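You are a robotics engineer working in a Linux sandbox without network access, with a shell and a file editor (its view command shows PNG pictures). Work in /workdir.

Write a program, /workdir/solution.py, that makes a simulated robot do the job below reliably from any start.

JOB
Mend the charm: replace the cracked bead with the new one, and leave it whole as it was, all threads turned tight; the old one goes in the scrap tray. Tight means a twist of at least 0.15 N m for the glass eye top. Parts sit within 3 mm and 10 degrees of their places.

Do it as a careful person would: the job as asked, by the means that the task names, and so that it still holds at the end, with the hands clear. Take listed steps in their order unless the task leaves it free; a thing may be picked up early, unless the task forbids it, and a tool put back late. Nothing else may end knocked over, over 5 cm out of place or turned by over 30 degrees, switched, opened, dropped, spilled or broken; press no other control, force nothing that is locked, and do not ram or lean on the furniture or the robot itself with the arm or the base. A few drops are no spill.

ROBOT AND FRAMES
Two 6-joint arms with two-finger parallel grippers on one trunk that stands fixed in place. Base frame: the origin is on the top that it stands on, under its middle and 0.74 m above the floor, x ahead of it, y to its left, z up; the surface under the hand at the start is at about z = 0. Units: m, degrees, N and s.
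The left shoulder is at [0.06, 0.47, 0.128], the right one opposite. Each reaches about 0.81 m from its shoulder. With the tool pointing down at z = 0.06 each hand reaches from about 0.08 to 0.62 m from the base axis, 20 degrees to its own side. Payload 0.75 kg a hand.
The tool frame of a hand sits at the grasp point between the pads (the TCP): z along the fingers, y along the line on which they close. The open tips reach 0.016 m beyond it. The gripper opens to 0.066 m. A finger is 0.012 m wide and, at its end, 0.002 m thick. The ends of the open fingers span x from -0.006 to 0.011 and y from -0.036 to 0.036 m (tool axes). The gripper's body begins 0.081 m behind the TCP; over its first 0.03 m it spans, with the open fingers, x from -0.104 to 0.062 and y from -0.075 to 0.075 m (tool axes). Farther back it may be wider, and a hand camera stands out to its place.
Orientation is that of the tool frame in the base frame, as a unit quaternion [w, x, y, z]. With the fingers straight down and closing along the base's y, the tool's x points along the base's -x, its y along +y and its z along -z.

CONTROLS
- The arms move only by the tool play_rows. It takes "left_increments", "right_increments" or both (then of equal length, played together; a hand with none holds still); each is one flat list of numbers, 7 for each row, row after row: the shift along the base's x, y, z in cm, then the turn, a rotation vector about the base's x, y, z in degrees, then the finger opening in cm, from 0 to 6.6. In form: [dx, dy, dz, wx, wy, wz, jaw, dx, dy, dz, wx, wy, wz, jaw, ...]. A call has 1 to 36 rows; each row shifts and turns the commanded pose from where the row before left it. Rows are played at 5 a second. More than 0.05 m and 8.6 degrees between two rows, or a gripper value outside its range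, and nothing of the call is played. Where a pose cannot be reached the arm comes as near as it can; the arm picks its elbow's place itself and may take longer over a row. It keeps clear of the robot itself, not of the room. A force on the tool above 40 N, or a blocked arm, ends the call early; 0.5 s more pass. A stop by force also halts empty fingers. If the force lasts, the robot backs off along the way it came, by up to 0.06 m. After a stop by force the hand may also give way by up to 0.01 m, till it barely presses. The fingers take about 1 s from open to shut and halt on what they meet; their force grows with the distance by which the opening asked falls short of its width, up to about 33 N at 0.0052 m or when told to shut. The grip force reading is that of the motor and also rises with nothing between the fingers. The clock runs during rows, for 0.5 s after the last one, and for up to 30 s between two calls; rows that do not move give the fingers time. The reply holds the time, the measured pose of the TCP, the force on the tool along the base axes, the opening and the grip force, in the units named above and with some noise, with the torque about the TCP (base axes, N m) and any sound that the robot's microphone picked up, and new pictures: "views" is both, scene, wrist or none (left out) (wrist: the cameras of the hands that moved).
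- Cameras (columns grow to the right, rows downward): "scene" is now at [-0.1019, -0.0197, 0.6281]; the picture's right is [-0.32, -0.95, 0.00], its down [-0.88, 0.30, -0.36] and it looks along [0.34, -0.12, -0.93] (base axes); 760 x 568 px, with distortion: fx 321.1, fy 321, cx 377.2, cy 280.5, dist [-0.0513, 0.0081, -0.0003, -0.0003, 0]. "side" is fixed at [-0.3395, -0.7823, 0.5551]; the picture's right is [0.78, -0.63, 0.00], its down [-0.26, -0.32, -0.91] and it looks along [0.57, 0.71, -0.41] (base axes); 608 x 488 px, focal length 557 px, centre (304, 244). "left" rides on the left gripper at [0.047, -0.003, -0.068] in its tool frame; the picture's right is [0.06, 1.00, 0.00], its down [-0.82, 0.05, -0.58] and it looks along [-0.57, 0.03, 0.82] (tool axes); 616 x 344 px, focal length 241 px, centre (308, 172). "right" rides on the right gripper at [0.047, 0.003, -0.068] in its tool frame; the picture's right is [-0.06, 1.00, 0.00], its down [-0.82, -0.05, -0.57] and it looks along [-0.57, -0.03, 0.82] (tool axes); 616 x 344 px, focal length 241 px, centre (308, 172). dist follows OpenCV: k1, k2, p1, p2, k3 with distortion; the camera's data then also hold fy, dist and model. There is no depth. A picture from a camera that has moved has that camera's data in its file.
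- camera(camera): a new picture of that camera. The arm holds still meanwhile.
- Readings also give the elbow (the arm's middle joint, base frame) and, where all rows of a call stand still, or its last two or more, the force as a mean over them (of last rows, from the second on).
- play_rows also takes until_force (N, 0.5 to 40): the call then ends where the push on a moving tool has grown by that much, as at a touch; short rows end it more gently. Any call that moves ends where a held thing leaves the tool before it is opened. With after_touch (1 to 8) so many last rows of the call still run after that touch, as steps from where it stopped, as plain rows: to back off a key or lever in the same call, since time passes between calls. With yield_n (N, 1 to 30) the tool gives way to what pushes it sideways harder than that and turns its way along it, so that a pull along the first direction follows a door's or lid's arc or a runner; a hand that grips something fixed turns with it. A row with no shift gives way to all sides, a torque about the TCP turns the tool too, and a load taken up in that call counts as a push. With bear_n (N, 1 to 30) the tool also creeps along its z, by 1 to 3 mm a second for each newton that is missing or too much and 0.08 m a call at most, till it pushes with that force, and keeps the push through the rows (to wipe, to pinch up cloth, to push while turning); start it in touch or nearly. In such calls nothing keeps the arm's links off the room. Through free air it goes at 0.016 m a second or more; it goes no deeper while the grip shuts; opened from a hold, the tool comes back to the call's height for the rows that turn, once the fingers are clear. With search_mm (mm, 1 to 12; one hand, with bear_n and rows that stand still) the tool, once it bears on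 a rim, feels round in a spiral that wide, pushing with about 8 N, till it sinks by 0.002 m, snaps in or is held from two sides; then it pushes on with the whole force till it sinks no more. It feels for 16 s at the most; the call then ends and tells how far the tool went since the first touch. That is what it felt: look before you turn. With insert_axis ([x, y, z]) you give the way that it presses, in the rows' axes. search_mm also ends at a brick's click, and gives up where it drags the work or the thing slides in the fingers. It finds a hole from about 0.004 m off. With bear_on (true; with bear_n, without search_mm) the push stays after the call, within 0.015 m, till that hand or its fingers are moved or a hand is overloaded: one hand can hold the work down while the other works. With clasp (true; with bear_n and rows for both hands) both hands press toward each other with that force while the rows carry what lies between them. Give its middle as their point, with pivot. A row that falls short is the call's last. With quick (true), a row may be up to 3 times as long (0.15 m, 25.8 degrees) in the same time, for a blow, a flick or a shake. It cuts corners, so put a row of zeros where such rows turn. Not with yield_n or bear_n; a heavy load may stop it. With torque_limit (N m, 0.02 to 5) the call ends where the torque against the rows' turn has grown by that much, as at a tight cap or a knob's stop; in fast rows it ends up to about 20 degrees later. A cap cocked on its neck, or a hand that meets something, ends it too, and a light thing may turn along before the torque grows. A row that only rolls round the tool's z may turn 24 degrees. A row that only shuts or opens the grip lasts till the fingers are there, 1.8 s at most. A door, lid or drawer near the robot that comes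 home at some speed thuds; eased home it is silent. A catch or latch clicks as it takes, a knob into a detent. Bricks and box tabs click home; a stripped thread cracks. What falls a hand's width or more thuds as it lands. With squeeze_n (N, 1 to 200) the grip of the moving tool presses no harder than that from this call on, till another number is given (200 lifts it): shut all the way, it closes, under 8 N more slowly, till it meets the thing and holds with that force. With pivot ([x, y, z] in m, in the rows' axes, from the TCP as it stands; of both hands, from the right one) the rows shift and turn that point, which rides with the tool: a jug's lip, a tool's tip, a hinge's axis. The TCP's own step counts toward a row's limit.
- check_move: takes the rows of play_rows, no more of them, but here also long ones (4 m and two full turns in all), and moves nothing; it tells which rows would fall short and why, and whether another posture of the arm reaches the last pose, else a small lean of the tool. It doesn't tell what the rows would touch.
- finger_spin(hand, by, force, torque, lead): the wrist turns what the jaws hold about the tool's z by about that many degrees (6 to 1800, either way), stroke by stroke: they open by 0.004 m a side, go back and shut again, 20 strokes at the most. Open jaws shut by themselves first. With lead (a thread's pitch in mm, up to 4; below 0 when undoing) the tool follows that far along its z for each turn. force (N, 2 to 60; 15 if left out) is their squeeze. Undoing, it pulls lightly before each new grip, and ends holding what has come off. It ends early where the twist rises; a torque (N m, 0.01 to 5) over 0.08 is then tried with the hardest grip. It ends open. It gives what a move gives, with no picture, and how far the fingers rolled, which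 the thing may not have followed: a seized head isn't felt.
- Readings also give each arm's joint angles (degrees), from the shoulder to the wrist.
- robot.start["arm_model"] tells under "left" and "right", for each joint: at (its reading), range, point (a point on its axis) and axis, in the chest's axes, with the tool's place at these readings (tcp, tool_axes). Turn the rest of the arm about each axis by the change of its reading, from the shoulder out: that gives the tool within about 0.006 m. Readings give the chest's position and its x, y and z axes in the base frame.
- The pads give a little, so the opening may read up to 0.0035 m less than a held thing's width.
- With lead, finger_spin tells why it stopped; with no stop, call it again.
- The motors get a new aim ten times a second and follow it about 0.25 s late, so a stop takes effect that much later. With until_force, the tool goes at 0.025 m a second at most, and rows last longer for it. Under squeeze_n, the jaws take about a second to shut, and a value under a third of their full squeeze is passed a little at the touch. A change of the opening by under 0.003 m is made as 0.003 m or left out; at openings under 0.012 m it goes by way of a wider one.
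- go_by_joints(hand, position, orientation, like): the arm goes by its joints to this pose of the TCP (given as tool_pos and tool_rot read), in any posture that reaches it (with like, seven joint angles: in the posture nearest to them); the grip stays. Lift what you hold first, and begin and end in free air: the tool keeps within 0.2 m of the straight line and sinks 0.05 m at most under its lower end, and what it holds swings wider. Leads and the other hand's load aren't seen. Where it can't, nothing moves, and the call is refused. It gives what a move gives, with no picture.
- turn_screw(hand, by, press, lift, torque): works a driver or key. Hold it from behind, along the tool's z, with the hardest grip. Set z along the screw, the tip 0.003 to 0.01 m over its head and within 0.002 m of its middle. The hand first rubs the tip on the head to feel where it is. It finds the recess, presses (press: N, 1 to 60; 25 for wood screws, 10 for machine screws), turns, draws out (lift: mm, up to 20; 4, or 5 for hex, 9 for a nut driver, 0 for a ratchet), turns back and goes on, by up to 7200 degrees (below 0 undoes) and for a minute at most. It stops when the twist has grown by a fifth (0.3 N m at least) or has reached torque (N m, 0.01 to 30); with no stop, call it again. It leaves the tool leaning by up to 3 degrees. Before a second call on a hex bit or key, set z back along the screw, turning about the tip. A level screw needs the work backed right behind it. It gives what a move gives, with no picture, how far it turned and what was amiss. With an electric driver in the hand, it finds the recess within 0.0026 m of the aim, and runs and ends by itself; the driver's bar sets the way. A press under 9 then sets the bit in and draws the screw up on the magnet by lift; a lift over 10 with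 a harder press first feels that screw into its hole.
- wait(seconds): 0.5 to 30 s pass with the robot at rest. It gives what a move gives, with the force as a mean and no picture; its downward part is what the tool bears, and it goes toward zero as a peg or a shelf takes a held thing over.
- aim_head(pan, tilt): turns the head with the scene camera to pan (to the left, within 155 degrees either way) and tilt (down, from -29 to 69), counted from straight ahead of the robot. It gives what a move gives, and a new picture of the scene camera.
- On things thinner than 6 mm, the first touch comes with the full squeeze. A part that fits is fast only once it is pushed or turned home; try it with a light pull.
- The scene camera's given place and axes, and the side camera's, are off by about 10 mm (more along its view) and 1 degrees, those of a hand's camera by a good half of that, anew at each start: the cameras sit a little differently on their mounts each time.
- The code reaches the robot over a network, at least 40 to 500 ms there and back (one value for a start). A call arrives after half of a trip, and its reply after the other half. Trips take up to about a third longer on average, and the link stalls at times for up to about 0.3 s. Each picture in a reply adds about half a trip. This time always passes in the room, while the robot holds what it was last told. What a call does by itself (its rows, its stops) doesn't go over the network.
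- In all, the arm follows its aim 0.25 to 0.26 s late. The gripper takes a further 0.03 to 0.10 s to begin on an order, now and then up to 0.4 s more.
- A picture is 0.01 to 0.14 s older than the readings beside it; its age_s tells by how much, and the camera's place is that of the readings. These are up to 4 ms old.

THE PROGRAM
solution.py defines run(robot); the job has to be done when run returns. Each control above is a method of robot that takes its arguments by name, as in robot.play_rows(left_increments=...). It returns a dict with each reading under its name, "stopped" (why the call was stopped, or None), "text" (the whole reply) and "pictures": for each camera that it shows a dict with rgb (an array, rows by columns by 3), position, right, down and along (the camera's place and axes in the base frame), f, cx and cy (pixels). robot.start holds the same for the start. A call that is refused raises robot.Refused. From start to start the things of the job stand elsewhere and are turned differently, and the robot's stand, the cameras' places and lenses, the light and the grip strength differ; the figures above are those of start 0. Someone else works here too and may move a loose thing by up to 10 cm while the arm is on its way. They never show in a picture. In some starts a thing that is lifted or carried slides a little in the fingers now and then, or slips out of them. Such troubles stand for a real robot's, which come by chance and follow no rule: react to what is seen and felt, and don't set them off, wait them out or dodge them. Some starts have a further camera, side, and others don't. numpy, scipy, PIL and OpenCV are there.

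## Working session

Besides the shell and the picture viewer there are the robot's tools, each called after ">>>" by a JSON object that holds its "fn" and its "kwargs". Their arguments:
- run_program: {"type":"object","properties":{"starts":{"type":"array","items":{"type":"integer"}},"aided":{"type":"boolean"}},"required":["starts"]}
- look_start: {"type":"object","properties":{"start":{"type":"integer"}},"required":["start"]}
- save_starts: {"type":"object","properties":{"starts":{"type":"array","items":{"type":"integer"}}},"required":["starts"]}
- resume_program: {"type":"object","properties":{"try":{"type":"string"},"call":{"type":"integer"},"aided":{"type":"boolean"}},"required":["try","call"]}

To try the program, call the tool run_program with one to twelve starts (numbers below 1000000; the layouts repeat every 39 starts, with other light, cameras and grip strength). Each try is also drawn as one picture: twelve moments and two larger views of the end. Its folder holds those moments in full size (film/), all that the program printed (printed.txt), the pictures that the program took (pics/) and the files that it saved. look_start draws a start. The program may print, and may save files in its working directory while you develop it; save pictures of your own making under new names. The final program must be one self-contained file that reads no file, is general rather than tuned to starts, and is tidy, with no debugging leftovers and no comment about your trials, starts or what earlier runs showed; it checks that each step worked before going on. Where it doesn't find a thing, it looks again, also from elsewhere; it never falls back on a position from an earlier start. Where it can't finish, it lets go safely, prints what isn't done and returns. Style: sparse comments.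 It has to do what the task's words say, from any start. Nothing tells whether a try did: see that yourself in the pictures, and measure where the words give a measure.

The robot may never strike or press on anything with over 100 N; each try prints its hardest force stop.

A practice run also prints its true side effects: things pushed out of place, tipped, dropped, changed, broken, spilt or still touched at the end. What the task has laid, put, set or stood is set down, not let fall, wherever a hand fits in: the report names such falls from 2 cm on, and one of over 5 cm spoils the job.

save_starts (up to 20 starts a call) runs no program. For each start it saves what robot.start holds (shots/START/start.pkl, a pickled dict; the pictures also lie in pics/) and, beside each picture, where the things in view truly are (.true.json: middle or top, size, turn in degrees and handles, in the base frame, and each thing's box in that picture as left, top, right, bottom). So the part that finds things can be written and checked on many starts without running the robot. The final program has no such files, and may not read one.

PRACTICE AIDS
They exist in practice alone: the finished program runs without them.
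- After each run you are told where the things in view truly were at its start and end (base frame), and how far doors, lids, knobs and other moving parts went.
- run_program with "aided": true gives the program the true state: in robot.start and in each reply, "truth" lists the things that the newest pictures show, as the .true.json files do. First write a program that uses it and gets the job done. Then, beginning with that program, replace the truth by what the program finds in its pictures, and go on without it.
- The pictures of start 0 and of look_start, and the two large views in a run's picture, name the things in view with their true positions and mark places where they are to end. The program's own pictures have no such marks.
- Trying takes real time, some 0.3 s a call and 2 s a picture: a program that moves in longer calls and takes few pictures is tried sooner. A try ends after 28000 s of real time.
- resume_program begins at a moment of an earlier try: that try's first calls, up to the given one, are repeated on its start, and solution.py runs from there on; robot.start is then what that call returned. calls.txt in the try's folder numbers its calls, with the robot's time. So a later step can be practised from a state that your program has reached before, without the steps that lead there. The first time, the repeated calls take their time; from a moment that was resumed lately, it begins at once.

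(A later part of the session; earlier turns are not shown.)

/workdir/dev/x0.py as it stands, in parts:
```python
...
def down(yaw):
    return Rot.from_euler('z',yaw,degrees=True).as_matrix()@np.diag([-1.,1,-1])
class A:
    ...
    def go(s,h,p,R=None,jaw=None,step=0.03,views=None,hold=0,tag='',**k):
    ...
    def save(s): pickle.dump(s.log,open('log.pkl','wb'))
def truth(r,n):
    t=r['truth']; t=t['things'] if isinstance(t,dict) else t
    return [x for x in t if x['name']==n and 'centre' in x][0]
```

```bash
cd /workdir; ls runs/003_start0 runs/003_start0/*/ | head -60; cut -c1-260 runs/003_start0/printed.txt | head -75; head -5 runs/003_start0/calls.txt
```

```text
runs/003_start0:
calls.txt
film
film.png
log.pkl
pics
printed.txt
solution.py

runs/003_start0/film/:
00_0s.png
01_5s.png
02_9s.png
03_14s.png
04_20s.png
05_25s.png
06_37s.png
07_42s.png
08_48s.png
09_53s.png
10_59s.png
11_64s.png

runs/003_start0/pics/:
000_left.json
000_left.png
000_right.json
000_right.png
000_scene.json
000_scene.png
000_side.json
000_side.png
002_right.json
002_right.png
002_scene.json
002_scene.png
005_right.json
005_right.png
005_scene.json
005_scene.png
071_right.json
071_right.png
072_right.json
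072_right.png
073_right.json
073_right.png
073_scene.json
073_scene.png
074_right.json
074_right.png
075_right.json
075_right.png
/workdir/runs/003_start0 ['.link', 'solution.py', 'printed.txt', 'pics'] ['Refused', '__class__', '__copy__', '__deepcopy__', '__delattr__', '__dict__', '__dir__', '__doc__', '__eq__', '__firstlineno__', '__format__', '__ge__', '__getattr__', '__getattribute__
[{'name': 'charm foot', 'centre': [0.137, 0.022, 0.074], 'size': [0.09, 0.09, 0.147], 'yaw': -89.0, 'tilt': 0, 'foot_top_z': [0.0, 0.147]}, {'name': 'amethyst bead', 'centre': [0.137, 0.022, 0.044], 'size': [0.034, 0.034, 0.031], 'yaw': -89.0, 'tilt': 0, 'foot
 right cmd [ 220. -250.  320.] err [-0.4 -3.1 -0.7] [-0.39  0.44 -0.51] F [-1.2, -2.4, -2.7] T [-0.06, 0.08, -0.03] op 0.0659 0.0 None 2.2
 right cmd [137.  22. 270.] err [ 0.3 -0.6 -5.1] [-0.57  0.08 -0.08] F [-0.3, -3.7, -2.4] T [-0.01, 0.01, -0.01] op 0.0659 0.1 None 4.8
clock: 4.8
left_tool_pos: [0.3008, 0.2905, 0.3052]
left_tool_rot: [-0.005, 0.001, 1.0, 0.003]
left_contact_force: [0.7, -0.6, 1.1]
left_ft_torque: [0.09, 0.04, 0.0]
left_opening: 0.0659
left_finger_force: 0.0
left_joint angles: [36.7, -9.1, 0.0, 85.4, 0.1, 104.4, 36.5]
left_elbow: [0.069, 0.4631, 0.4339]
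right_tool_pos: [0.1373, 0.0214, 0.2649]
right_tool_rot: [-0.004, -0.707, 0.708, -0.003]
right_contact_force: [-0.3, -3.7, -2.4]
right_ft_torque: [-0.01, 0.01, -0.01]
right_opening: 0.0659
right_finger_force: 0.1
right_joint angles: [81.0, 38.8, 0.0, 23.3, 0.0, 118.5, -8.8]
right_elbow: [0.097, -0.238, 0.3241]
right joints allow a turn about the tool's z of: [180.0, -160.0]
chest position: [0.0001, -0.0002, 0.1279]
chest axes: [[1.0, 0.0, 0.0], [0.0, 1.0, 0.0], [0.0, 0.0, 1.0]]
head pan, tilt: [-18.8, 68.8]
 right cmd [137.  22. 270.] err [ 0.5 -0.2 -4.5] [-0.57  0.08 -0.08] F [-0.7, -4.7, -1.4] T [0.12, 0.02, 0.01] op 0.0659 0.3 None 6.3
 right cmd [137.  22. 270.] err [ 0.5 -0.2 -4.5] [-0.57  0.08 -0.08] F [-0.4, -4.3, -2.3] T [0.07, -0.01, 0.03] op 0.0659 0.2 None 7.8
 right cmd [137.  22. 230.] err [  0.9   1.9 -15.7] [-1.86  0.41 -0.16] F [1.1, 7.2, 2.3] T [-0.1, 0.02, -0.01] op 0.0659 0.1 None 8.8
 right cmd [137.  22. 240.] err [  0.2  -0.4 -12.6] [-1.46  0.32 -0.16] F [-0.3, -1.0, -1.9] T [0.12, 0.0, 0.02] op 0.0659 0.2 None 9.7
ax0 right cmd [138.  22. 240.] err [-0.6  0.7 -6. ] [-0.57  0.24  0.  ] F [0.3, 3.4, 0.8] T [-0.1, 0.0, -0.02] op 0.0659 0.1 None 10.7
ax0 right cmd [139.  22. 240.] err [-0.7  0.7 -7.2] [-0.65  0.32 -0.16] F [0.5, 0.3, -0.7] T [-0.03, -0.03, 0.01] op 0.0659 0.0 None 11.5
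ax0 right cmd [140.  22. 240.] err [-0.9  0.9 -7. ] [-0.65  0.32 -0.16] F [0.4, -0.4, 0.8] T [-0.02, 0.0, 0.0] op 0.0659 0.1 None 12.3
ax0 right cmd [141.  22. 240.] err [-1.9  0.9 -7. ] [-0.65  0.32 -0.16] F [-0.1, -0.2, 0.1] T [-0.02, -0.04, -0.04] op 0.0659 0.1 None 13.2
ax0 right cmd [142.  22. 240.] err [-2.   0.9 -5.8] [-0.41  0.24 -0.16] F [-1.4, -4.6, -2.4] T [0.08, -0.03, -0.01] op 0.0659 0.0 None 14.0
ax0 right cmd [143.  22. 240.] err [-1.8  0.8 -3.9] [-0.16  0.16  0.  ] F [-1.2, -6.2, -2.6] T [0.09, -0.05, 0.0] op 0.0659 0.2 None 14.8
ax0 right cmd [145.  22. 240.] err [-1.6  0.6 -3.6] [-0.16  0.16  0.  ] F [-0.8, -5.4, -2.8] T [0.07, -0.04, 0.0] op 0.0659 0.1 None 15.6
ax0 right cmd [147.  22. 240.] err [-1.1  1.1 -3.8] [-0.16  0.16 -0.16] F [-0.8, -4.8, -3.3] T [0.09, -0.03, -0.04] op 0.0659 0.0 None 16.4
ax0 right cmd [145.  22. 240.] err [ 0.9  1.1 -3.8] [-0.16  0.16  0.  ] F [-0.2, -2.6, -0.2] T [0.02, -0.02, 0.03] op 0.0659 0.1 None 17.2
ax0 right cmd [143.  22. 240.] err [ 2.9  1.1 -4. ] [-0.16  0.16 -0.16] F [0.4, 2.7, 1.9] T [-0.06, 0.0, -0.01] op 0.0659 0.0 None 18.0
ax0 right cmd [142.  22. 240.] err [ 2.8  1.4 -4.1] [-0.16  0.16 -0.16] F [0.5, 1.3, 2.2] T [-0.09, 0.0, 0.01] op 0.0659 0.1 None 18.9
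ax0 right cmd [141.  22. 240.] err [ 2.8  1.6 -4.2] [-0.16  0.16 -0.16] F [0.7, 2.5, 2.5] T [-0.1, -0.04, 0.0] op 0.0659 0.0 None 19.7
ax0 right cmd [140.  22. 240.] err [ 2.1  1.6 -4.1] [-0.16  0.16 -0.16] F [-0.6, -2.7, -0.9] T [0.07, 0.0, 0.0] op 0.0659 0.1 None 20.5
ax0 right cmd [139.  22. 240.] err [ 2.1  2.1 -4.2] [-0.16  0.16 -0.16] F [0.3, 2.5, 2.1] T [-0.09, -0.02, 0.01] op 0.0659 0.1 None 21.3
ax0 right cmd [138.  22. 240.] err [ 2.7  1.8 -8.3] [-0.65  0.32 -0.16] F [1.0, 3.5, 3.1] T [-0.07, -0.03, -0.01] op 0.0659 0.0 None 22.1
ax0 right cmd [137.  22. 240.] err [ 1.9  1.7 -8.9] [-0.81  0.32 -0.16] F [0.9, 4.2, 1.8] T [-0.09, -0.02, -0.01] op 0.0659 0.1 None 22.9
ax0 right cmd [135.  22. 240.] err [ 1.8  1.9 -9.5] [-0.89  0.24 -0.16] F [-0.2, 1.5, 0.7] T [0.01, -0.04, -0.01] op 0.0659 0.0 None 23.7
ax0 right cmd [133.  22. 240.] err [  2.4   1.8 -12.1] [-1.22  0.41 -0.16] F [0.8, 5.4, 2.2] T [-0.08, 0.02, -0.04] op 0.0659 0.0 None 24.5
 right cmd [137.  22. 240.] err [ -1.    1.7 -12.3] [-1.22  0.41 -0.16] F [0.7, 3.7, 1.6] T [-0.08, -0.03, -0.01] op 0.0659 0.0 None 25.3
ax1 right cmd [137.  23. 240.] err [ -0.8   1.2 -10.7] [-0.89  0.24 -0.16] F [-0.6, -2.6, -2.0] T [0.07, -0.07, -0.02] op 0.0659 0.1 None 26.1
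ax1 right cmd [137.  24. 240.] err [-0.9  0.5 -5.6] [-0.41  0.24 -0.16] F [-0.9, -5.3, -2.0] T [0.09, -0.03, 0.0] op 0.0659 0.2 None 26.9
ax1 right cmd [137.  25. 240.] err [-0.5  1.1 -4.6] [-0.16  0.16 -0.16] F [-1.1, -4.8, -2.3] T [0.06, -0.04, -0.01] op 0.0659 0.1 None 27.8
ax1 right cmd [137.  26. 240.] err [-0.4  0.6 -4.7] [-0.16  0.16 -0.16] F [-1.2, -5.2, -3.5] T [0.08, -0.02, -0.02] op 0.0659 0.1 None 28.6
ax1 right cmd [137.  27. 240.] err [-0.1  0.8 -4.6] [-0.16  0.16 -0.16] F [-0.5, -5.4, -2.8] T [0.08, 0.0, -0.02] op 0.0659 0.0 None 29.4
ax1 right cmd [137.  28. 240.] err [-0.1  0.3 -4.7] [-0.16  0.16 -0.16] F [-1.1, -6.0, -3.8] T [0.06, -0.05, 0.01] op 0.0659 0.0 None 30.2
ax1 right cmd [137.  30. 240.] err [ 0.2  0.5 -4.2] [-0.16  0.16 -0.16] F [-0.8, -5.3, -3.0] T [0.05, -0.03, -0.01] op 0.0659 0.0 None 31.0
ax1 right cmd [137.  32. 240.] err [ 0.5  0.5 -4.5] [-0.16  0.16 -0.16] F [-0.7, -5.6, -2.4] T [0.11, 0.0, -0.05] op 0.0659 0.1 None 31.8
ax1 right cmd [137.  30. 240.] err [ 0.4  1.9 -7.9] [-0.65  0.32 -0.16] F [0.6, 3.5, 2.2] T [-0.1, -0.01, 0.0] op 0.0659 0.0 None 32.6
ax1 right cmd [137.  28. 240.] err [  0.3   3.6 -15.4] [-1.54  0.41 -0.16] F [1.1, 8.0, 2.0] T [-0.08, 0.01, -0.01] op 0.0659 0.0 None 33.5
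ax1 right cmd [137.  27. 240.] err [  0.4   3.9 -15.3] [-1.54  0.41 -0.16] F [1.1, 8.2, 3.7] T [-0.09, -0.03, 0.01] op 0.0659 0.1 None 34.3
ax1 right cmd [137.  26. 240.] err [  0.1   4.1 -14.8] [-1.54  0.41 -0.16] F [1.4, 7.0, 2.6] T [-0.1, -0.02, -0.02] op 0.0659 0.0 None 35.1
ax1 right cmd [137.  25. 240.] err [  0.2   3.8 -15.5] [-1.54  0.41 -0.16] F [1.0, 7.9, 1.9] T [-0.11, -0.02, -0.03] op 0.0659 0.1 None 35.9
ax1 right cmd [137.  24. 240.] err [  0.    3.8 -16.4] [-1.54  0.41 -0.16] F [1.4, 7.1, 2.9] T [-0.1, 0.01, -0.04] op 0.0659 0.0 None 36.7
ax1 right cmd [137.  23. 240.] err [  0.2   4.  -15.6] [-1.54  0.41 -0.16] F [0.9, 7.7, 2.2] T [-0.11, -0.01, 0.05] op 0.0659 0.0 None 37.5
ax1 right cmd [137.  22. 240.] err [  0.    4.2 -15.7] [-1.54  0.41 -0.16] F [0.8, 6.6, 2.9] T [-0.07, 0.01, 0.01] op 0.0659 0.1 None 38.4
ax1 right cmd [137.  20. 240.] err [ -0.6   4.1 -15.9] [-1.54  0.41 -0.16] F [0.8, 7.5, 1.8] T [-0.05, -0.01, 0.02] op 0.0659 0.1 None 39.2
ax1 right cmd [137.  18. 240.] err [ -0.4   4.  -14.8] [-1.54  0.41 -0.16] F [0.4, 6.9, 2.6] T [-0.06, 0.02, -0.03] op 0.0659 0.0 None 40.0
 right cmd [137.  22. 240.] err [ 0.   0.9 -8.1] [-0.65  0.32 -0.08] F [-0.8, -3.6, -2.3] T [0.12, -0.01, -0.01] op 0.0659 0.1 None 41.0
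ax2 right cmd [137.  22. 241.] err [ 0.3  1.  -7. ] [-0.49  0.32 -0.08] F [-0.9, -3.3, -1.5] T [0.11, -0.06, 0.02] op 0.0659 0.1 None 41.8
ax2 right cmd [137.  22. 242.] err [ 0.1  0.8 -6.6] [-0.41  0.24 -0.16] F [-1.1, -4.8, -2.7] T [0.09, -0.01, -0.02] op 0.0659 0.1 None 42.6
ax2 right cmd [137.  22. 243.] err [ 0.   0.3 -5.3] [-0.32  0.16 -0.16] F [-1.8, -5.0, -2.0] T [0.08, -0.05, -0.01] op 0.0659 0.1 None 43.4
ax2 right cmd [137.  22. 244.] err [ 0.   0.  -4.1] [-0.16  0.16 -0.16] F [-1.0, -5.1, -2.6] T [0.07, -0.05, 0.0] op 0.0659 0.0 None 44.2
ax2 right cmd [137.  22. 245.] err [ 0.   0.4 -4.2] [-0.16  0.16 -0.16] F [-0.8, -5.6, -3.9] T [0.1, -0.04, -0.02] op 0.0659 0.0 None 45.0
ax2 right cmd [137.  22. 246.] err [ 0.   0.1 -5. ] [-0.32  0.16 -0.16] F [-0.9, -5.6, -3.0] T [0.08, -0.04, -0.01] op 0.0659 0.0 None 45.9
ax2 right cmd [137.  22. 248.] err [ 0.1  0.5 -4. ] [-0.16  0.16 -0.16] F [-0.3, -5.4, -3.4] T [0.09, -0.03, 0.01] op 0.0659 0.1 None 46.7
ax2 right cmd [137.  22. 250.] err [ 0.1  0.2 -3.7] [-0.16  0.16 -0.16] F [-1.0, -6.2, -3.7] T [0.05, -0.07, -0.01] op 0.0659 0.1 None 47.5
1 2.2 s play_rows
2 4.8 s play_rows
3 6.3 s play_rows
4 7.8 s play_rows
5 8.8 s play_rows
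```

```bash
cd /workdir; cat > dev/mont.py <<'E'
import sys
from PIL import Image, ImageDraw
def mont(files,out='/tmp/m.png',cols=2,scale=1.0,crop=None):
    ims=[Image.open(f).convert('RGB') for f in files]
    if crop: ims=[i.crop(crop) for i in ims]
    ims=[i.resize((int(i.width*scale),int(i.height*scale)),Image.LANCZOS) for i in ims]
    w=max(i.width for i in ims);h=max(i.height for i in ims)
    W=Image.new('RGB',(w*cols,h*((len(ims)+cols-1)//cols)))
    for j,(i,f) in enumerate(zip(ims,files)):
        ImageDraw.Draw(i).text((2,2),f.split('/')[-1][:-4],fill=(255,0,255))
        W.paste(i,((j%cols)*w,(j//cols)*h))
    W.save(out)
if __name__=='__main__':
    a=sys.argv[1:]
    crop=None
    if ',' in a[2]: crop=tuple(map(int,a[2].split(','))); a.pop(2)
    mont(a[2:],cols=int(a[0]),scale=float(a[1]),crop=crop)
E
cd runs/003_start0/pics; python3 /workdir/dev/mont.py 2 1.3 002_right.png 005_right.png 071_right.png 072_right.png 073_right.png 074_right.png
```

```text
(no output)
```

View /tmp/m.png

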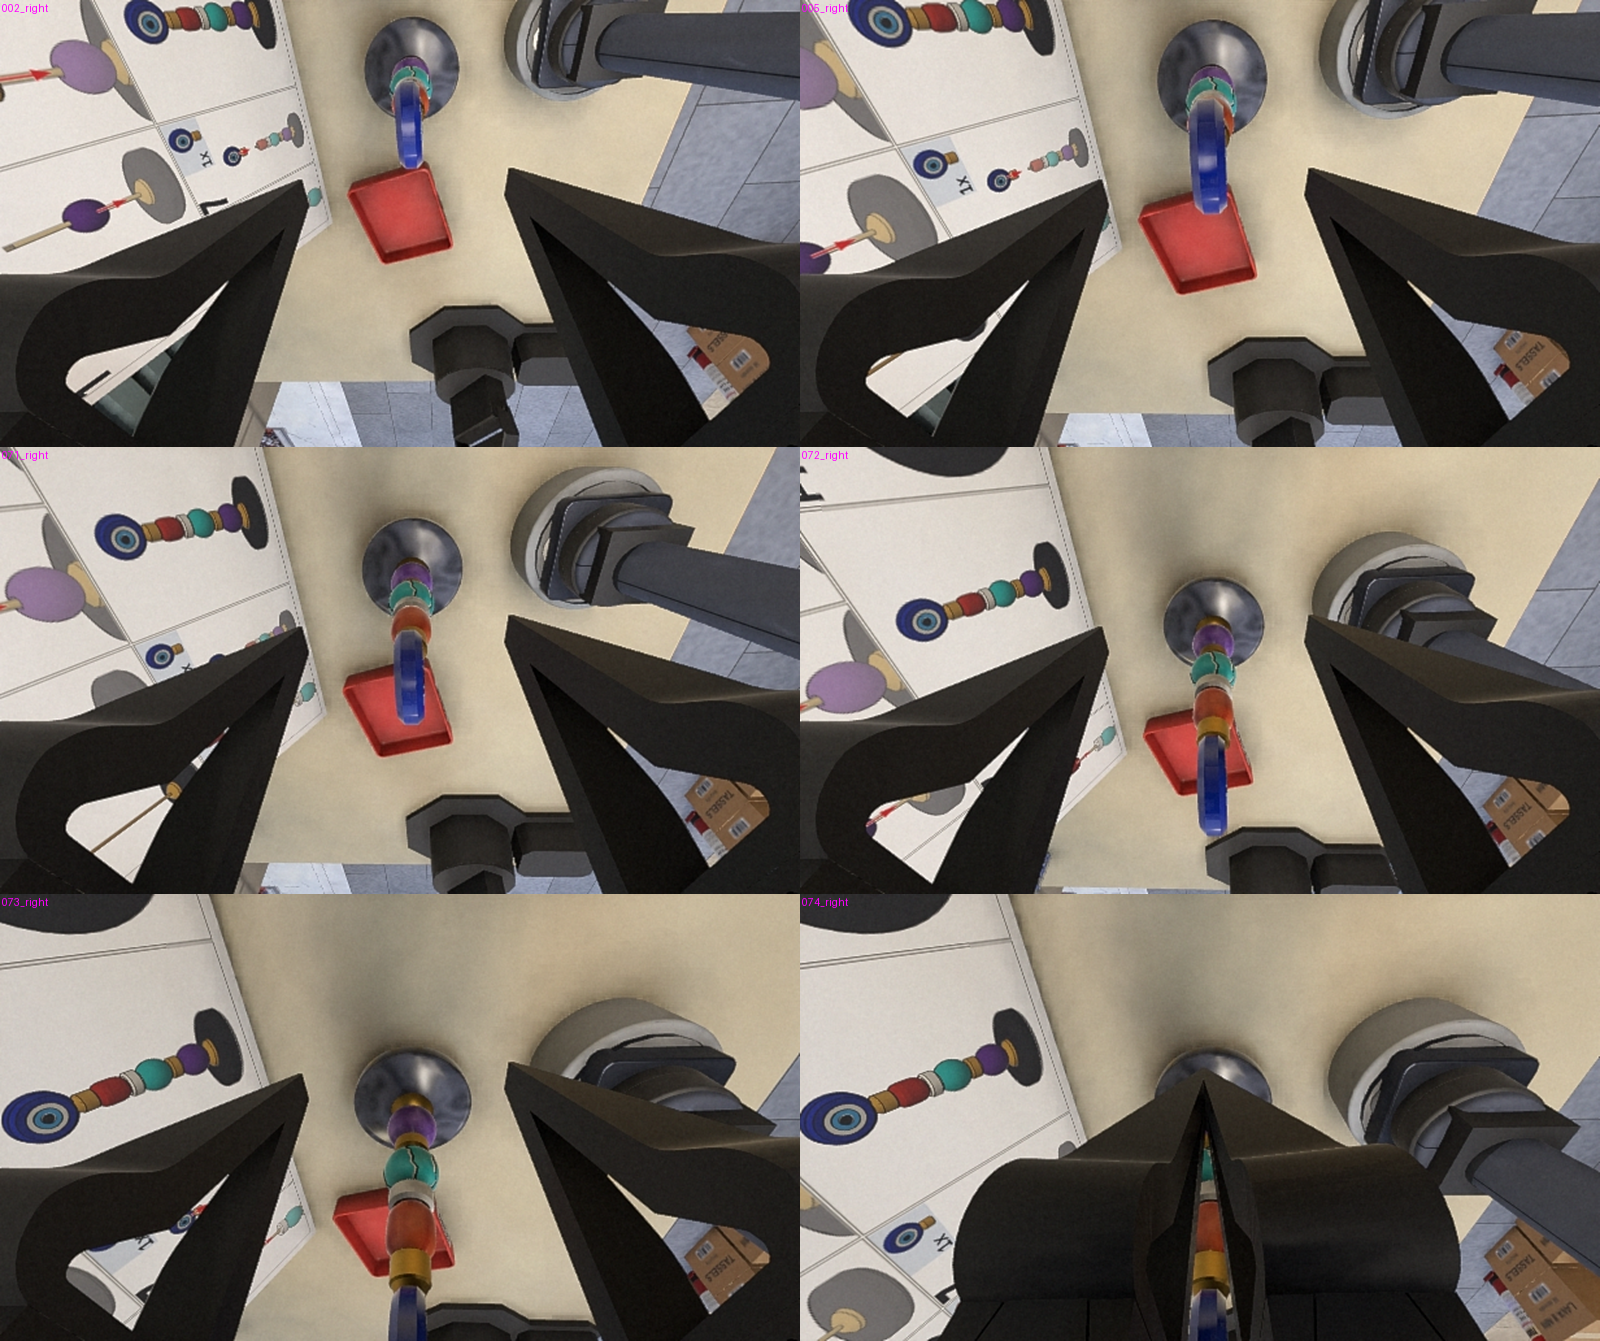

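View /workdir/runs/003_start0/film/03_14s.png

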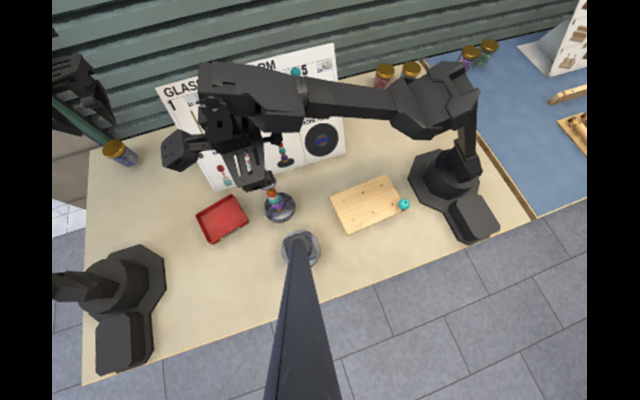

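```bash
cd /workdir; cat > dev/kin.py <<'E'
import numpy as np
from scipy.spatial.transform import Rotation as Rot
J6=[0,1,3,4,5,6]
def rotm(v):
    a=np.sqrt(v@v)
    if a<1e-12: return np.eye(3)
    x,y,z=v/a; K=np.array([[0,-z,y],[z,0,-x],[-y,x,0]])
    return np.eye(3)+np.sin(a)*K+(1-np.cos(a))*K@K
def rotv(R): return Rot.from_matrix(R).as_rotvec()
def q2R(q): return Rot.from_quat([q[1],q[2],q[3],q[0]]).as_matrix()
class Chain:
    def __init__(s,start,h):
        m=start['arm_model'][h]; c=np.array([0,0,0.128])
        s.at=np.radians(m['at'])[J6]; s.lim=np.radians(m['range'])[J6]
        s.pt=np.array(m['point'])[J6]+c; s.ax=np.array(m['axis'])[J6]; s.ax/=np.linalg.norm(s.ax,axis=1)[:,None]
        s.p0=np.array(m['tcp'])+c; s.R0=Rot.from_matrix(np.array(m['tool_axes']).T).as_matrix()
    def fk(s,q,jac=False):
        R=np.eye(3);t=np.zeros(3);P=[];A=[]
        for i in range(6):
            P.append(R@s.pt[i]+t);A.append(R@s.ax[i])
            Ri=rotm(s.ax[i]*(q[i]-s.at[i])); t=t+R@(s.pt[i]-Ri@s.pt[i]); R=R@Ri
        p=R@s.p0+t; Rt=R@s.R0
        if not jac: return p,Rt
        P=np.array(P);A=np.array(A)
        return p,Rt,np.vstack([np.cross(A,p-P).T,A.T]),P
    def ik(s,p,R,q):
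        q=q.copy()
        for _ in range(40):
            p1,R1,J,_=s.fk(q,True)
            e=np.r_[p-p1,rotv(R@R1.T)]
            if np.abs(e).max()<1e-6: break
            d=J.T@np.linalg.solve(J@J.T+1e-6*np.eye(6),e)
            q+=d*min(1,0.4/np.abs(d).max())
        return q
E
cat > /tmp/an.py <<'E'
import sys; sys.path.insert(0,'/workdir/dev')
from kin import *
import pickle,re
np.set_printoptions(precision=2,suppress=True,linewidth=200)
st=pickle.load(open('/workdir/shots/0/start.pkl','rb'))
log=pickle.load(open('/workdir/runs/003_start0/log.pkl','rb'))
lines=[l for l in open('/workdir/runs/003_start0/printed.txt') if ' cmd [' in l]
ch=Chain(st,'right')
from x0 import down
pq=None
for k,((tag,r),l) in enumerate(zip(log,lines)):
    pc=np.array([float(v) for v in re.search(r'cmd \[(.*?)\]',l).group(1).split()])/1000
    q=np.radians(r['right_joint angles'])[J6]
    p,R=ch.fk(q)
    qm=ch.ik(np.array(r['right_tool_pos']),q2R(r['right_tool_rot']),q)
    qc=ch.ik(pc,down(90 if k else 60),q)
    if k%2==0 or k<6 or k>60: print(k,(p-r['right_tool_pos'])*1000,'dqc',np.degrees(qc-pq) if k else '', 'err',np.degrees(q-qc))
    pq=qc
E
python3 /tmp/an.py
```

```text
0 [0.14 0.3  0.14] dqc  err [-0.38 -0.12  0.23  0.11  0.45  0.16]
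1 [0.55 0.   0.2 ] dqc [ 27.13  53.99 -67.25  -0.    13.26  -2.87] err [-0.11 -1.11  3.18  0.01 -1.51  0.13]
2 [ 0.39 -0.17  0.72] dqc [ 0.  0. -0. -0.  0. -0.] err [-0.11 -0.71  2.18  0.01 -1.01  0.13]
3 [ 0.39 -0.17  0.72] dqc [0. 0. 0. 0. 0. 0.] err [-0.11 -0.71  2.18  0.01 -1.01  0.13]
4 [ 0.03  0.16 -0.29] dqc [  0.    -8.21  23.14  -0.   -14.93   0.  ] err [-0.11  1.7   0.24  0.11  0.02  0.13]
5 [ 0.32 -0.15  0.36] dqc [-0.    1.05 -3.82  0.    2.76 -0.  ] err [-0.11  0.34  1.86  0.11 -0.74  0.13]
6 [ 0.31 -0.03  0.24] dqc [-0.11  0.06 -0.1  -0.    0.04 -0.11] err [ 0.    0.28  0.66  0.11 -0.39  0.15]
8 [-0.01 -0.5   0.24] dqc [-0.11  0.06 -0.11 -0.    0.05 -0.11] err [ 0.03  0.16  1.07  0.21 -0.58  0.17]
10 [ 0.02 -0.25  0.03] dqc [-0.11  0.06 -0.11 -0.    0.05 -0.11] err [ 0.16  0.04  1.09  0.21 -0.67  0.3 ]
12 [ 0.13 -0.06 -0.54] dqc [-0.23  0.13 -0.23 -0.    0.1  -0.23] err [ 0.1  -0.05  0.92  0.21 -0.61  0.24]
14 [ 0.39 -0.    0.03] dqc [ 0.23 -0.13  0.23  0.   -0.1   0.23] err [-0.2   0.25  0.32  0.21 -0.41 -0.06]
16 [-0.2   0.18 -0.54] dqc [ 0.11 -0.06  0.11  0.   -0.05  0.11] err [-0.34  0.54 -0.01  0.21 -0.27 -0.2 ]
18 [-0.12  0.23  0.33] dqc [ 0.11 -0.06  0.11  0.   -0.05  0.11] err [-0.27  0.56 -0.23  0.21 -0.18 -0.13]
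20 [ 0.37 -0.14 -0.33] dqc [ 0.11 -0.06  0.1   0.   -0.04  0.11] err [-0.4   0.78  0.36  0.21 -0.39 -0.15]
22 [-0.08  0.2  -0.63] dqc [ 0.23 -0.11  0.2   0.   -0.09  0.23] err [-0.24  0.96  0.36  0.21 -0.36  0.  ]
24 [-0.19  0.22 -0.32] dqc [-0.46  0.23 -0.39 -0.    0.17 -0.46] err [ 0.09  0.84  1.06  0.21 -0.64  0.23]
26 [-0.19  0.07  0.34] dqc [ 0.02  0.38 -0.67  0.    0.29  0.02] err [ 0.05 -0.02  1.09  0.21 -0.71  0.2 ]
28 [-0.38 -0.01 -0.22] dqc [ 0.02  0.4  -0.71  0.    0.31  0.02] err [ 0.02 -0.11  1.19  0.21 -0.82  0.16]
30 [-0.37  0.26 -0.3 ] dqc [ 0.02  0.42 -0.75  0.    0.33  0.02] err [-0.02 -0.15  1.27  0.21 -0.87  0.13]
32 [-0.33  0.13  0.36] dqc [ 0.03  0.94 -1.7   0.    0.76  0.03] err [-0.09 -0.17  1.16  0.21 -0.83 -0.04]
34 [-0.25  0.26  0.05] dqc [-0.03 -0.88  1.58 -0.   -0.7  -0.03] err [-0.02  1.75 -0.03  0.21 -0.17  0.13]
36 [-0.37 -0.28 -0.27] dqc [-0.02 -0.41  0.73 -0.   -0.32 -0.02] err [ 0.02  1.89 -0.31  0.21  0.08  0.16]
38 [-0.6  -0.08  0.23] dqc [-0.02 -0.39  0.69 -0.   -0.3  -0.02] err [ 0.05  1.68  0.29  0.21 -0.31  0.2 ]
40 [ 0.01 -0.25  0.2 ] dqc [-0.02 -0.38  0.66 -0.   -0.28 -0.02] err [-0.01  1.74  0.06  0.21 -0.24  0.13]
42 [-0.25 -0.23 -0.45] dqc [-0.04 -0.71  1.22 -0.   -0.51 -0.04] err [ 0.06  1.78 -0.03  0.21 -0.09  0.2 ]
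44 [ 0.08 -0.31  0.61] dqc [-0.    0.12 -0.42  0.    0.29 -0.  ] err [-0.11  0.12  1.07  0.21 -0.73  0.03]
46 [0.32 0.   0.4 ] dqc [-0.    0.13 -0.43  0.    0.3  -0.  ] err [-0.11 -0.14  1.22  0.21 -0.83  0.03]
48 [ 0.3  -0.24  0.17] dqc [-0.    0.14 -0.45  0.    0.31 -0.  ] err [-0.11 -0.11  1.01  0.21 -0.64  0.03]
50 [ 0.23 -0.15  0.04] dqc [-0.    0.3  -0.94  0.    0.64 -0.  ] err [-0.11 -0.05  0.9   0.21 -0.59  0.03]
52 [ 0.14 -0.1  -0.16] dqc [-0.   -0.32  0.98 -0.   -0.66  0.  ] err [-0.11  0.15  0.1   0.21 -0.09  0.03]
54 [ 0.13 -0.12 -0.73] dqc [ 0.   -0.14  0.45 -0.   -0.31  0.  ] err [-0.11  0.69  0.31  0.21 -0.24  0.03]
56 [ 0.42  0.2  -0.51] dqc [-0.   -0.13  0.44 -0.   -0.3   0.  ] err [-0.11  0.96  0.02  0.21 -0.13  0.03]
58 [-0.11  0.15 -0.49] dqc [ 0.   -0.13  0.42 -0.   -0.3   0.  ] err [-0.11  1.22  0.37  0.21 -0.33  0.03]
60 [ 0.17 -0.12 -0.  ] dqc [ 0.   -0.24  0.81 -0.   -0.57  0.  ] err [-0.11  1.58  0.25  0.21 -0.27  0.03]
61 [ 0.38 -0.03  0.15] dqc [ 0.   -0.22  0.78 -0.   -0.56  0.  ] err [-0.11  1.7   0.16  0.21 -0.2   0.03]
62 [ 0.15 -0.29 -0.17] dqc [ -0.77 -11.65  20.25  -0.    -8.6   -0.77] err [ 0.06  1.45  0.01  0.21 -0.1   0.1 ]
63 [ 0.32 -0.21  0.03] dqc [-0.92 -8.91 18.85 -0.   -9.94 -0.92] err [ 0.08  1.36 -0.04  0.21 -0.16  0.22]
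64 [ 0.2   0.1  -0.14] dqc [  0.     1.5    9.45  -0.   -10.95   0.  ] err [ 0.08 -0.15  0.22  0.21 -0.11  0.02]
65 [-0.02 -0.01 -0.25] dqc [ 0. -0.  0. -0. -0.  0.] err [ 0.08 -0.15  0.32  0.21 -0.21  0.02]
66 [-0.02 -0.01 -0.15] dqc [0. 0. 0. 0. 0. 0.] err [ 0.08 -0.15  0.32  0.21 -0.21  0.02]
```

```bash
cd /workdir && cat >> dev/x0.py <<'E'
def tilt(yaw,b):
    return Rot.from_euler('z',yaw,degrees=True).as_matrix()@Rot.from_euler('y',-b,degrees=True).as_matrix()@np.diag([-1.,1,-1])
E
cat dev/x0.py > solution.py; cat >> solution.py <<'E'
def run(robot):
    a=A(robot)
    c=np.array(truth(robot.start,'charm foot')['centre']); c[2]=0
    n=np.array(truth(robot.start,'new bead')['centre'])
    h='right'
    a.go(h,[0.2,-0.25,0.30],tilt(70,20))
    u=c-[0.06,-0.47,0]; yaw=np.degrees(np.arctan2(u[1],u[0])); u/=np.linalg.norm(u)
    a.go(h,c-0.08*u+[0,0,0.2],tilt(yaw,55))
    a.go(h,c-0.08*u+[0,0,0.1],tilt(yaw,55),views='wrist')
    for z in (0.06,0.09,0.12,0.16):
        a.go(h,c-0.02*u+[0,0,z],tilt(yaw,55),views='wrist',hold=1)
    a.go(h,c-0.15*u+[0,0,0.16],tilt(yaw,55))
    a.go(h,n+[0,0,0.2],tilt(yaw,0),views='wrist')
    a.go(h,n+[0,0,0.08],tilt(yaw,0),views='wrist')
    a.go(h,n+[0,0,0.04],tilt(yaw,0),views='wrist')
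    a.go(h,n+[0.04,0,0.05],tilt(yaw,30),views='wrist')
    a.save()
E
```

```text
(no output)
```

>>> {"fn": "run_program", "kwargs": {"starts": [13], "aided": true}}

```text
start 13: the program ran to its end; ended at 19 s after 12 calls; force stops 0; side effects: none; picture: runs/004_start13/film.png
truly, at the start (base frame, m): charm foot middle [0.147, -0.022, 0.074], turned -65.0 degrees; amethyst bead middle [0.147, -0.022, 0.044], turned -65.0 degrees; brass spacer middle [0.147, -0.022, 0.065], turned -65.0 degrees; new bead middle [0.145, -0.184, 0.027], turned -151.0 degrees; white spacer middle [0.147, -0.022, 0.106], turned -65.0 degrees; carnelian bead middle [0.147, -0.022, 0.125], turned -65.0 degrees; glass eye top middle [0.147, -0.022, 0.167], turned -65.0 degrees; cracked bead middle [0.147, -0.022, 0.085], turned -65.0 degrees; scrap tray top [0.155, 0.198, 0.004], turned -74.0 degrees; leaflet middle [0.384, 0.015, 0.133], turned -85.0 degrees; scrap tray middle [0.155, 0.198, 0.013], turned -74.0 degrees; bead peg board middle [0.145, -0.21, 0.011], turned -83.0 degrees
truly, at the end (base frame, m): charm foot middle [0.147, -0.022, 0.074], turned -65.0 degrees; amethyst bead middle [0.147, -0.022, 0.044], turned -65.0 degrees; brass spacer middle [0.147, -0.022, 0.065], turned -65.0 degrees; new bead middle [0.145, -0.184, 0.027], turned -151.0 degrees; white spacer middle [0.147, -0.022, 0.106], turned -65.0 degrees; carnelian bead middle [0.147, -0.022, 0.125], turned -65.0 degrees; glass eye top middle [0.147, -0.022, 0.167], turned -65.0 degrees; cracked bead middle [0.147, -0.022, 0.085], turned -65.0 degrees; scrap tray top [0.155, 0.198, 0.004], turned -74.0 degrees; bead peg board middle [0.145, -0.21, 0.011], turned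 -83.0 degrees; leaflet middle [0.384, 0.015, 0.133], turned -85.0 degrees; scrap tray middle [0.155, 0.198, 0.013], turned -74.0 degrees; sealed bead pot middle [0.52, -0.45, 0.039], turned -90.0 degrees
 right cmd [ 200. -250.  300.] err [ 0.5 -1.9  4.7] [-0.04  1.14  0.02] F [0.9, 1.4, 1.9] T [-0.08, -0.01, -0.01] op 0.066 0.0 None 2.6
 right cmd [ 131.7 -100.5  200. ] err [-0.5 -2.3  4.9] [0.24 0.73 0.76] F [0.2, 0.2, 1.4] T [-0.04, 0.03, 0.02] op 0.066 0.0 None 4.6
 right cmd [ 131.7 -100.5  100. ] err [-2.6 -1.4 51.4] [-0.11  0.11  0.79] F [1.0, 0.4, 0.1] T [-0.12, 0.02, 0.05] op 0.066 0.1 None 5.9
 right cmd [143.2 -41.6  60. ] err [-3.6 -5.8 44.7] [-1.    0.31  0.22] F [-0.6, -2.3, 0.8] T [-0.08, -0.01, 0.0] op 0.066 0.1 None 7.5
 right cmd [143.2 -41.6  90. ] err [-3.4 -4.8 37. ] [-1.69  0.34  0.28] F [0.5, -0.2, -2.5] T [0.12, -0.07, 0.01] op 0.066 0.0 None 8.6
 right cmd [143.2 -41.6 120. ] err [-1.3 -4.1 37.9] [-1.66  0.63  0.07] F [0.7, 0.2, -3.0] T [0.06, 0.02, -0.03] op 0.066 0.1 None 9.6
 right cmd [143.2 -41.6 160. ] err [-2.3 -3.2 38.9] [-1.45  0.61  0.26] F [0.9, 0.8, -2.1] T [0.08, 0.01, 0.01] op 0.066 0.1 None 10.8
 right cmd [ 118.4 -169.2  160. ] err [-0.9  1.3 51. ] [-0.16  0.34  0.18] F [0.1, 1.3, -0.4] T [0.12, 0.01, 0.01] op 0.066 0.1 None 12.4
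 right cmd [ 145. -184.  227.] err [-3.2 -1.6 48. ] [0.06 0.65 0.12] F [-0.5, -1.6, -2.9] T [0.06, -0.04, -0.01] op 0.066 0.1 None 14.4
 right cmd [ 145. -184.  107.] err [-2.5 -0.2 52.3] [ 0.13  0.56 -0.04] F [-0.1, 0.3, 1.2] T [-0.07, 0.01, -0.01] op 0.066 0.0 None 16.0
 right cmd [ 145. -184.   67.] err [-2.7  0.2 52.9] [ 0.13  0.56 -0.04] F [0.8, 0.3, 1.5] T [-0.08, 0.05, -0.02] op 0.066 0.0 None 17.0
 right cmd [ 185. -184.   77.] err [-1.9 -1.4 47. ] [-0.88  0.84  0.35] F [1.4, 2.7, 0.4] T [-0.09, 0.04, 0.0] op 0.066 0.0 None 18.5
```

```bash
cd /workdir; python3 -c "
import pickle
log=pickle.load(open('runs/004_start13/log.pkl','rb'))
for k in (1,2,3): print([l for l in log[k][1]['text'].split('\n') if not l.startswith(('left','chest','head'))], [x for x in log[k][1] if not x.startswith(('left','right'))])
"; cd runs/004_start13/pics; python3 /workdir/dev/mont.py 3 1.0 0[01][1-9]_right.png 010_right.png
```

```text
['clock: 4.6', 'right_tool_pos: [0.1312, -0.1028, 0.2049]', 'right_tool_rot: [0.351, -0.566, 0.682, 0.301]', 'right_contact_force: [0.2, 0.2, 1.4]', 'right_ft_torque: [-0.04, 0.03, 0.02]', 'right_opening: 0.066', 'right_finger_force: 0.0', 'right_joint angles: [78.0, -24.4, 0.0, 135.2, 7.2, 14.5, -7.4]', 'right_elbow: [0.0461, -0.5378, 0.4258]', "right joints allow a turn about the tool's z of: [180.0, -170.0]"] ['stopped', 'text', 'clock', 'chest position', 'chest axes', 'head pan, tilt', 'truth', 'pictures']
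['clock: 5.9', 'right_tool_pos: [0.1291, -0.1019, 0.1514]', 'right_tool_rot: [0.353, -0.569, 0.681, 0.296]', 'right_contact_force: [1.0, 0.4, 0.1]', 'right_ft_torque: [-0.12, 0.02, 0.05]', 'right_opening: 0.066', 'right_finger_force: 0.1', 'right_joint angles: [79.0, -18.7, 0.0, 142.0, 19.9, 1.9, -20.4]', 'right_elbow: [0.052, -0.509, 0.4311]', "right hand out of reach, approached as far as the arm can: row 3 (row 3: the arm can't take that pose from this posture; short by 0.02 m and 0.0 degrees)", "right joints allow a turn about the tool's z of: [250.0, -150.0]"] ['stopped', 'text', 'clock', 'chest position', 'chest axes', 'head pan, tilt', 'truth', 'pictures']
['clock: 7.5', 'right_tool_pos: [0.1396, -0.0474, 0.1047]', 'right_tool_rot: [0.349, -0.568, 0.687, 0.29]', 'right_contact_force: [-0.6, -2.3, 0.8]', 'right_ft_torque: [-0.08, -0.01, 0.0]', 'right_opening: 0.066', 'right_finger_force: 0.1', 'right_joint angles: [79.3, -1.5, 0.0, 135.2, 0.1, -7.6, 0.0]', 'right_elbow: [0.07, -0.4188, 0.429]', "right joints allow a turn about the tool's z of: [180.0, -180.0]"] ['stopped', 'text', 'clock', 'chest position', 'chest axes', 'head pan, tilt', 'truth', 'pictures']Traceback (most recent call last):
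  File "/workdir/dev/mont.py", line 17, in <module>
    mont(a[2:],cols=int(a[0]),scale=float(a[1]),crop=crop)
    ~~~~^^^^^^^^^^^^^^^^^^^^^^^^^^^^^^^^^^^^^^^^^^^^^^^^^^
  File "/workdir/dev/mont.py", line 4, in mont
    ims=[Image.open(f).convert('RGB') for f in files]
         ~~~~~~~~~~^^^
    fp = builtins.open(filename, "rb")
FileNotFoundError: [Errno 2] No such file or directory: '010_right.png'
```

View /tmp/m.png

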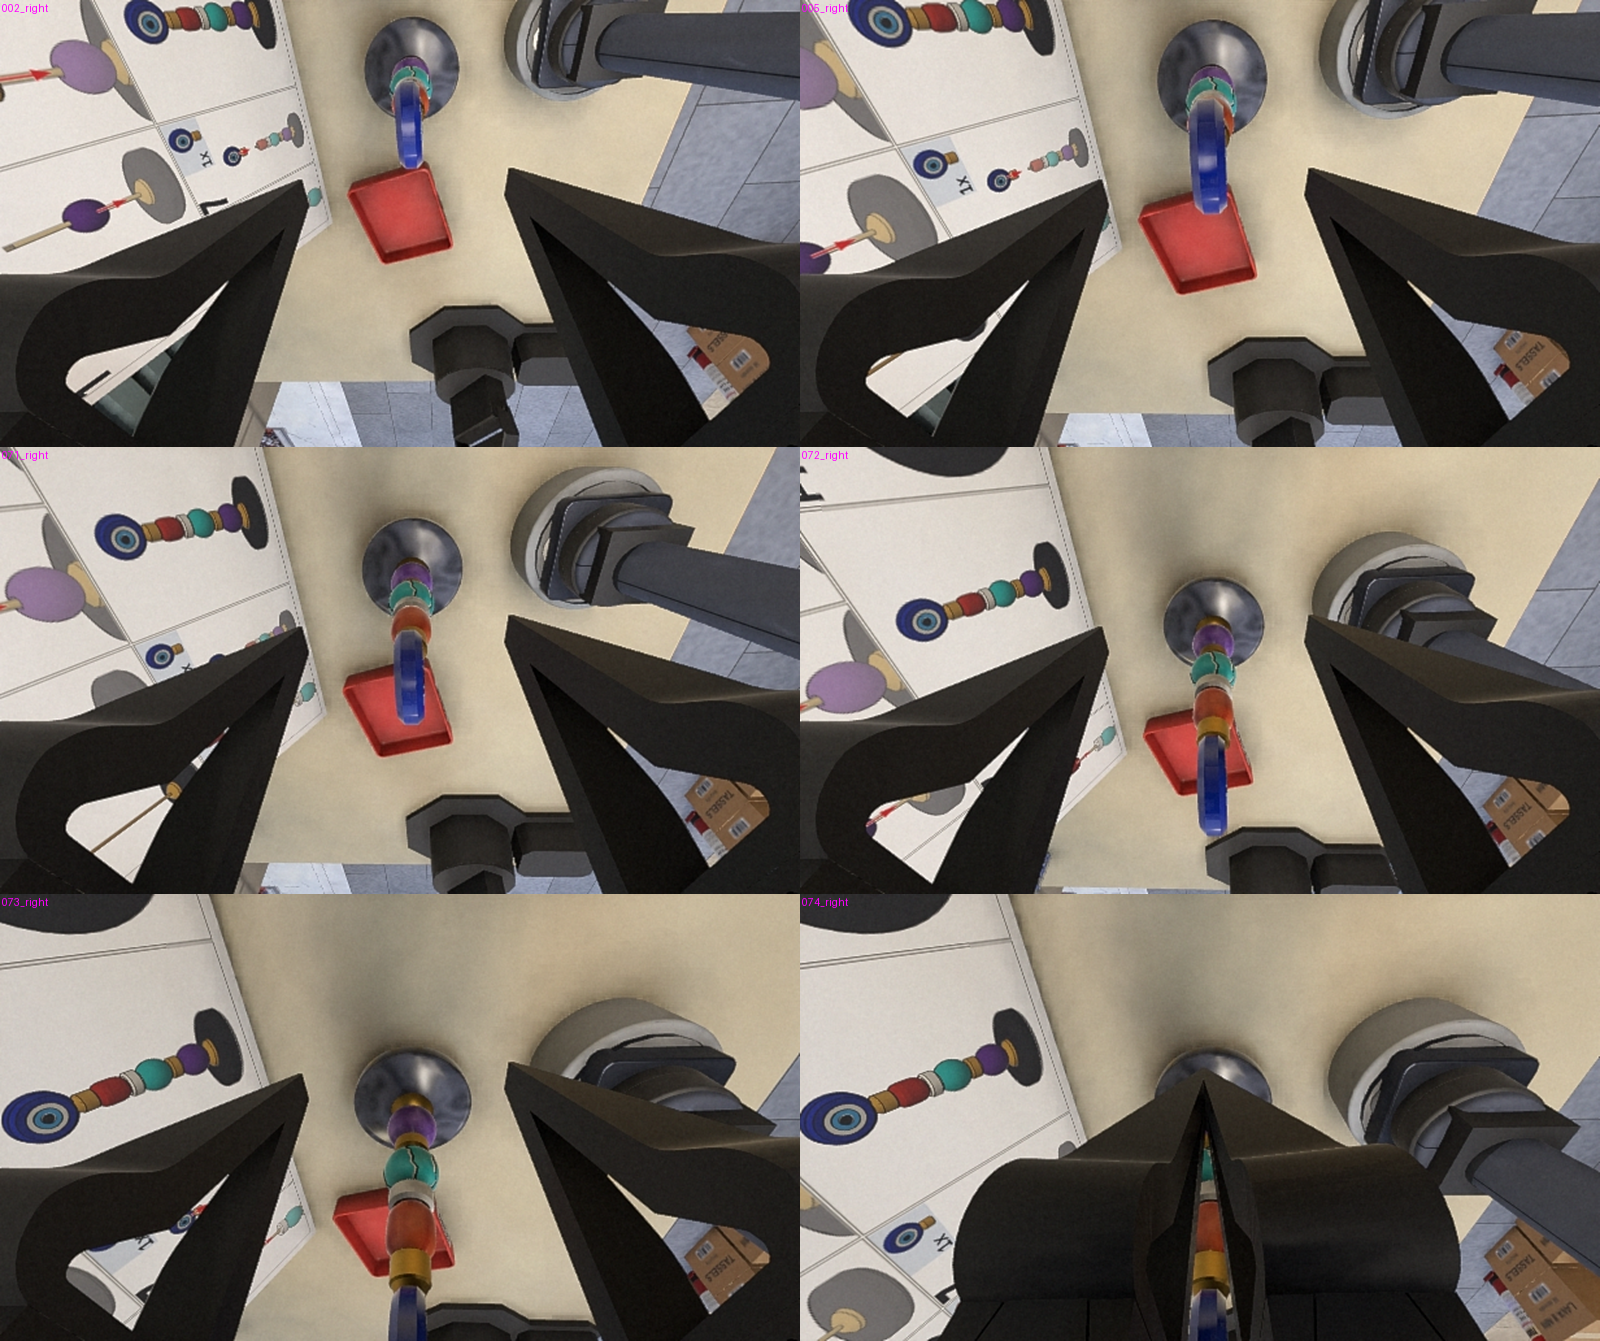

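```bash
cd /workdir/runs/004_start13/pics; ls *right.png; python3 /workdir/dev/mont.py 4 1.3 158,0,458,344 $(ls *right.png | tail -n +2 | head -8)
```

```text
000_right.png
003_right.png
005_right.png
006_right.png
007_right.png
008_right.png
011_right.png
012_right.png
013_right.png
014_right.png
```

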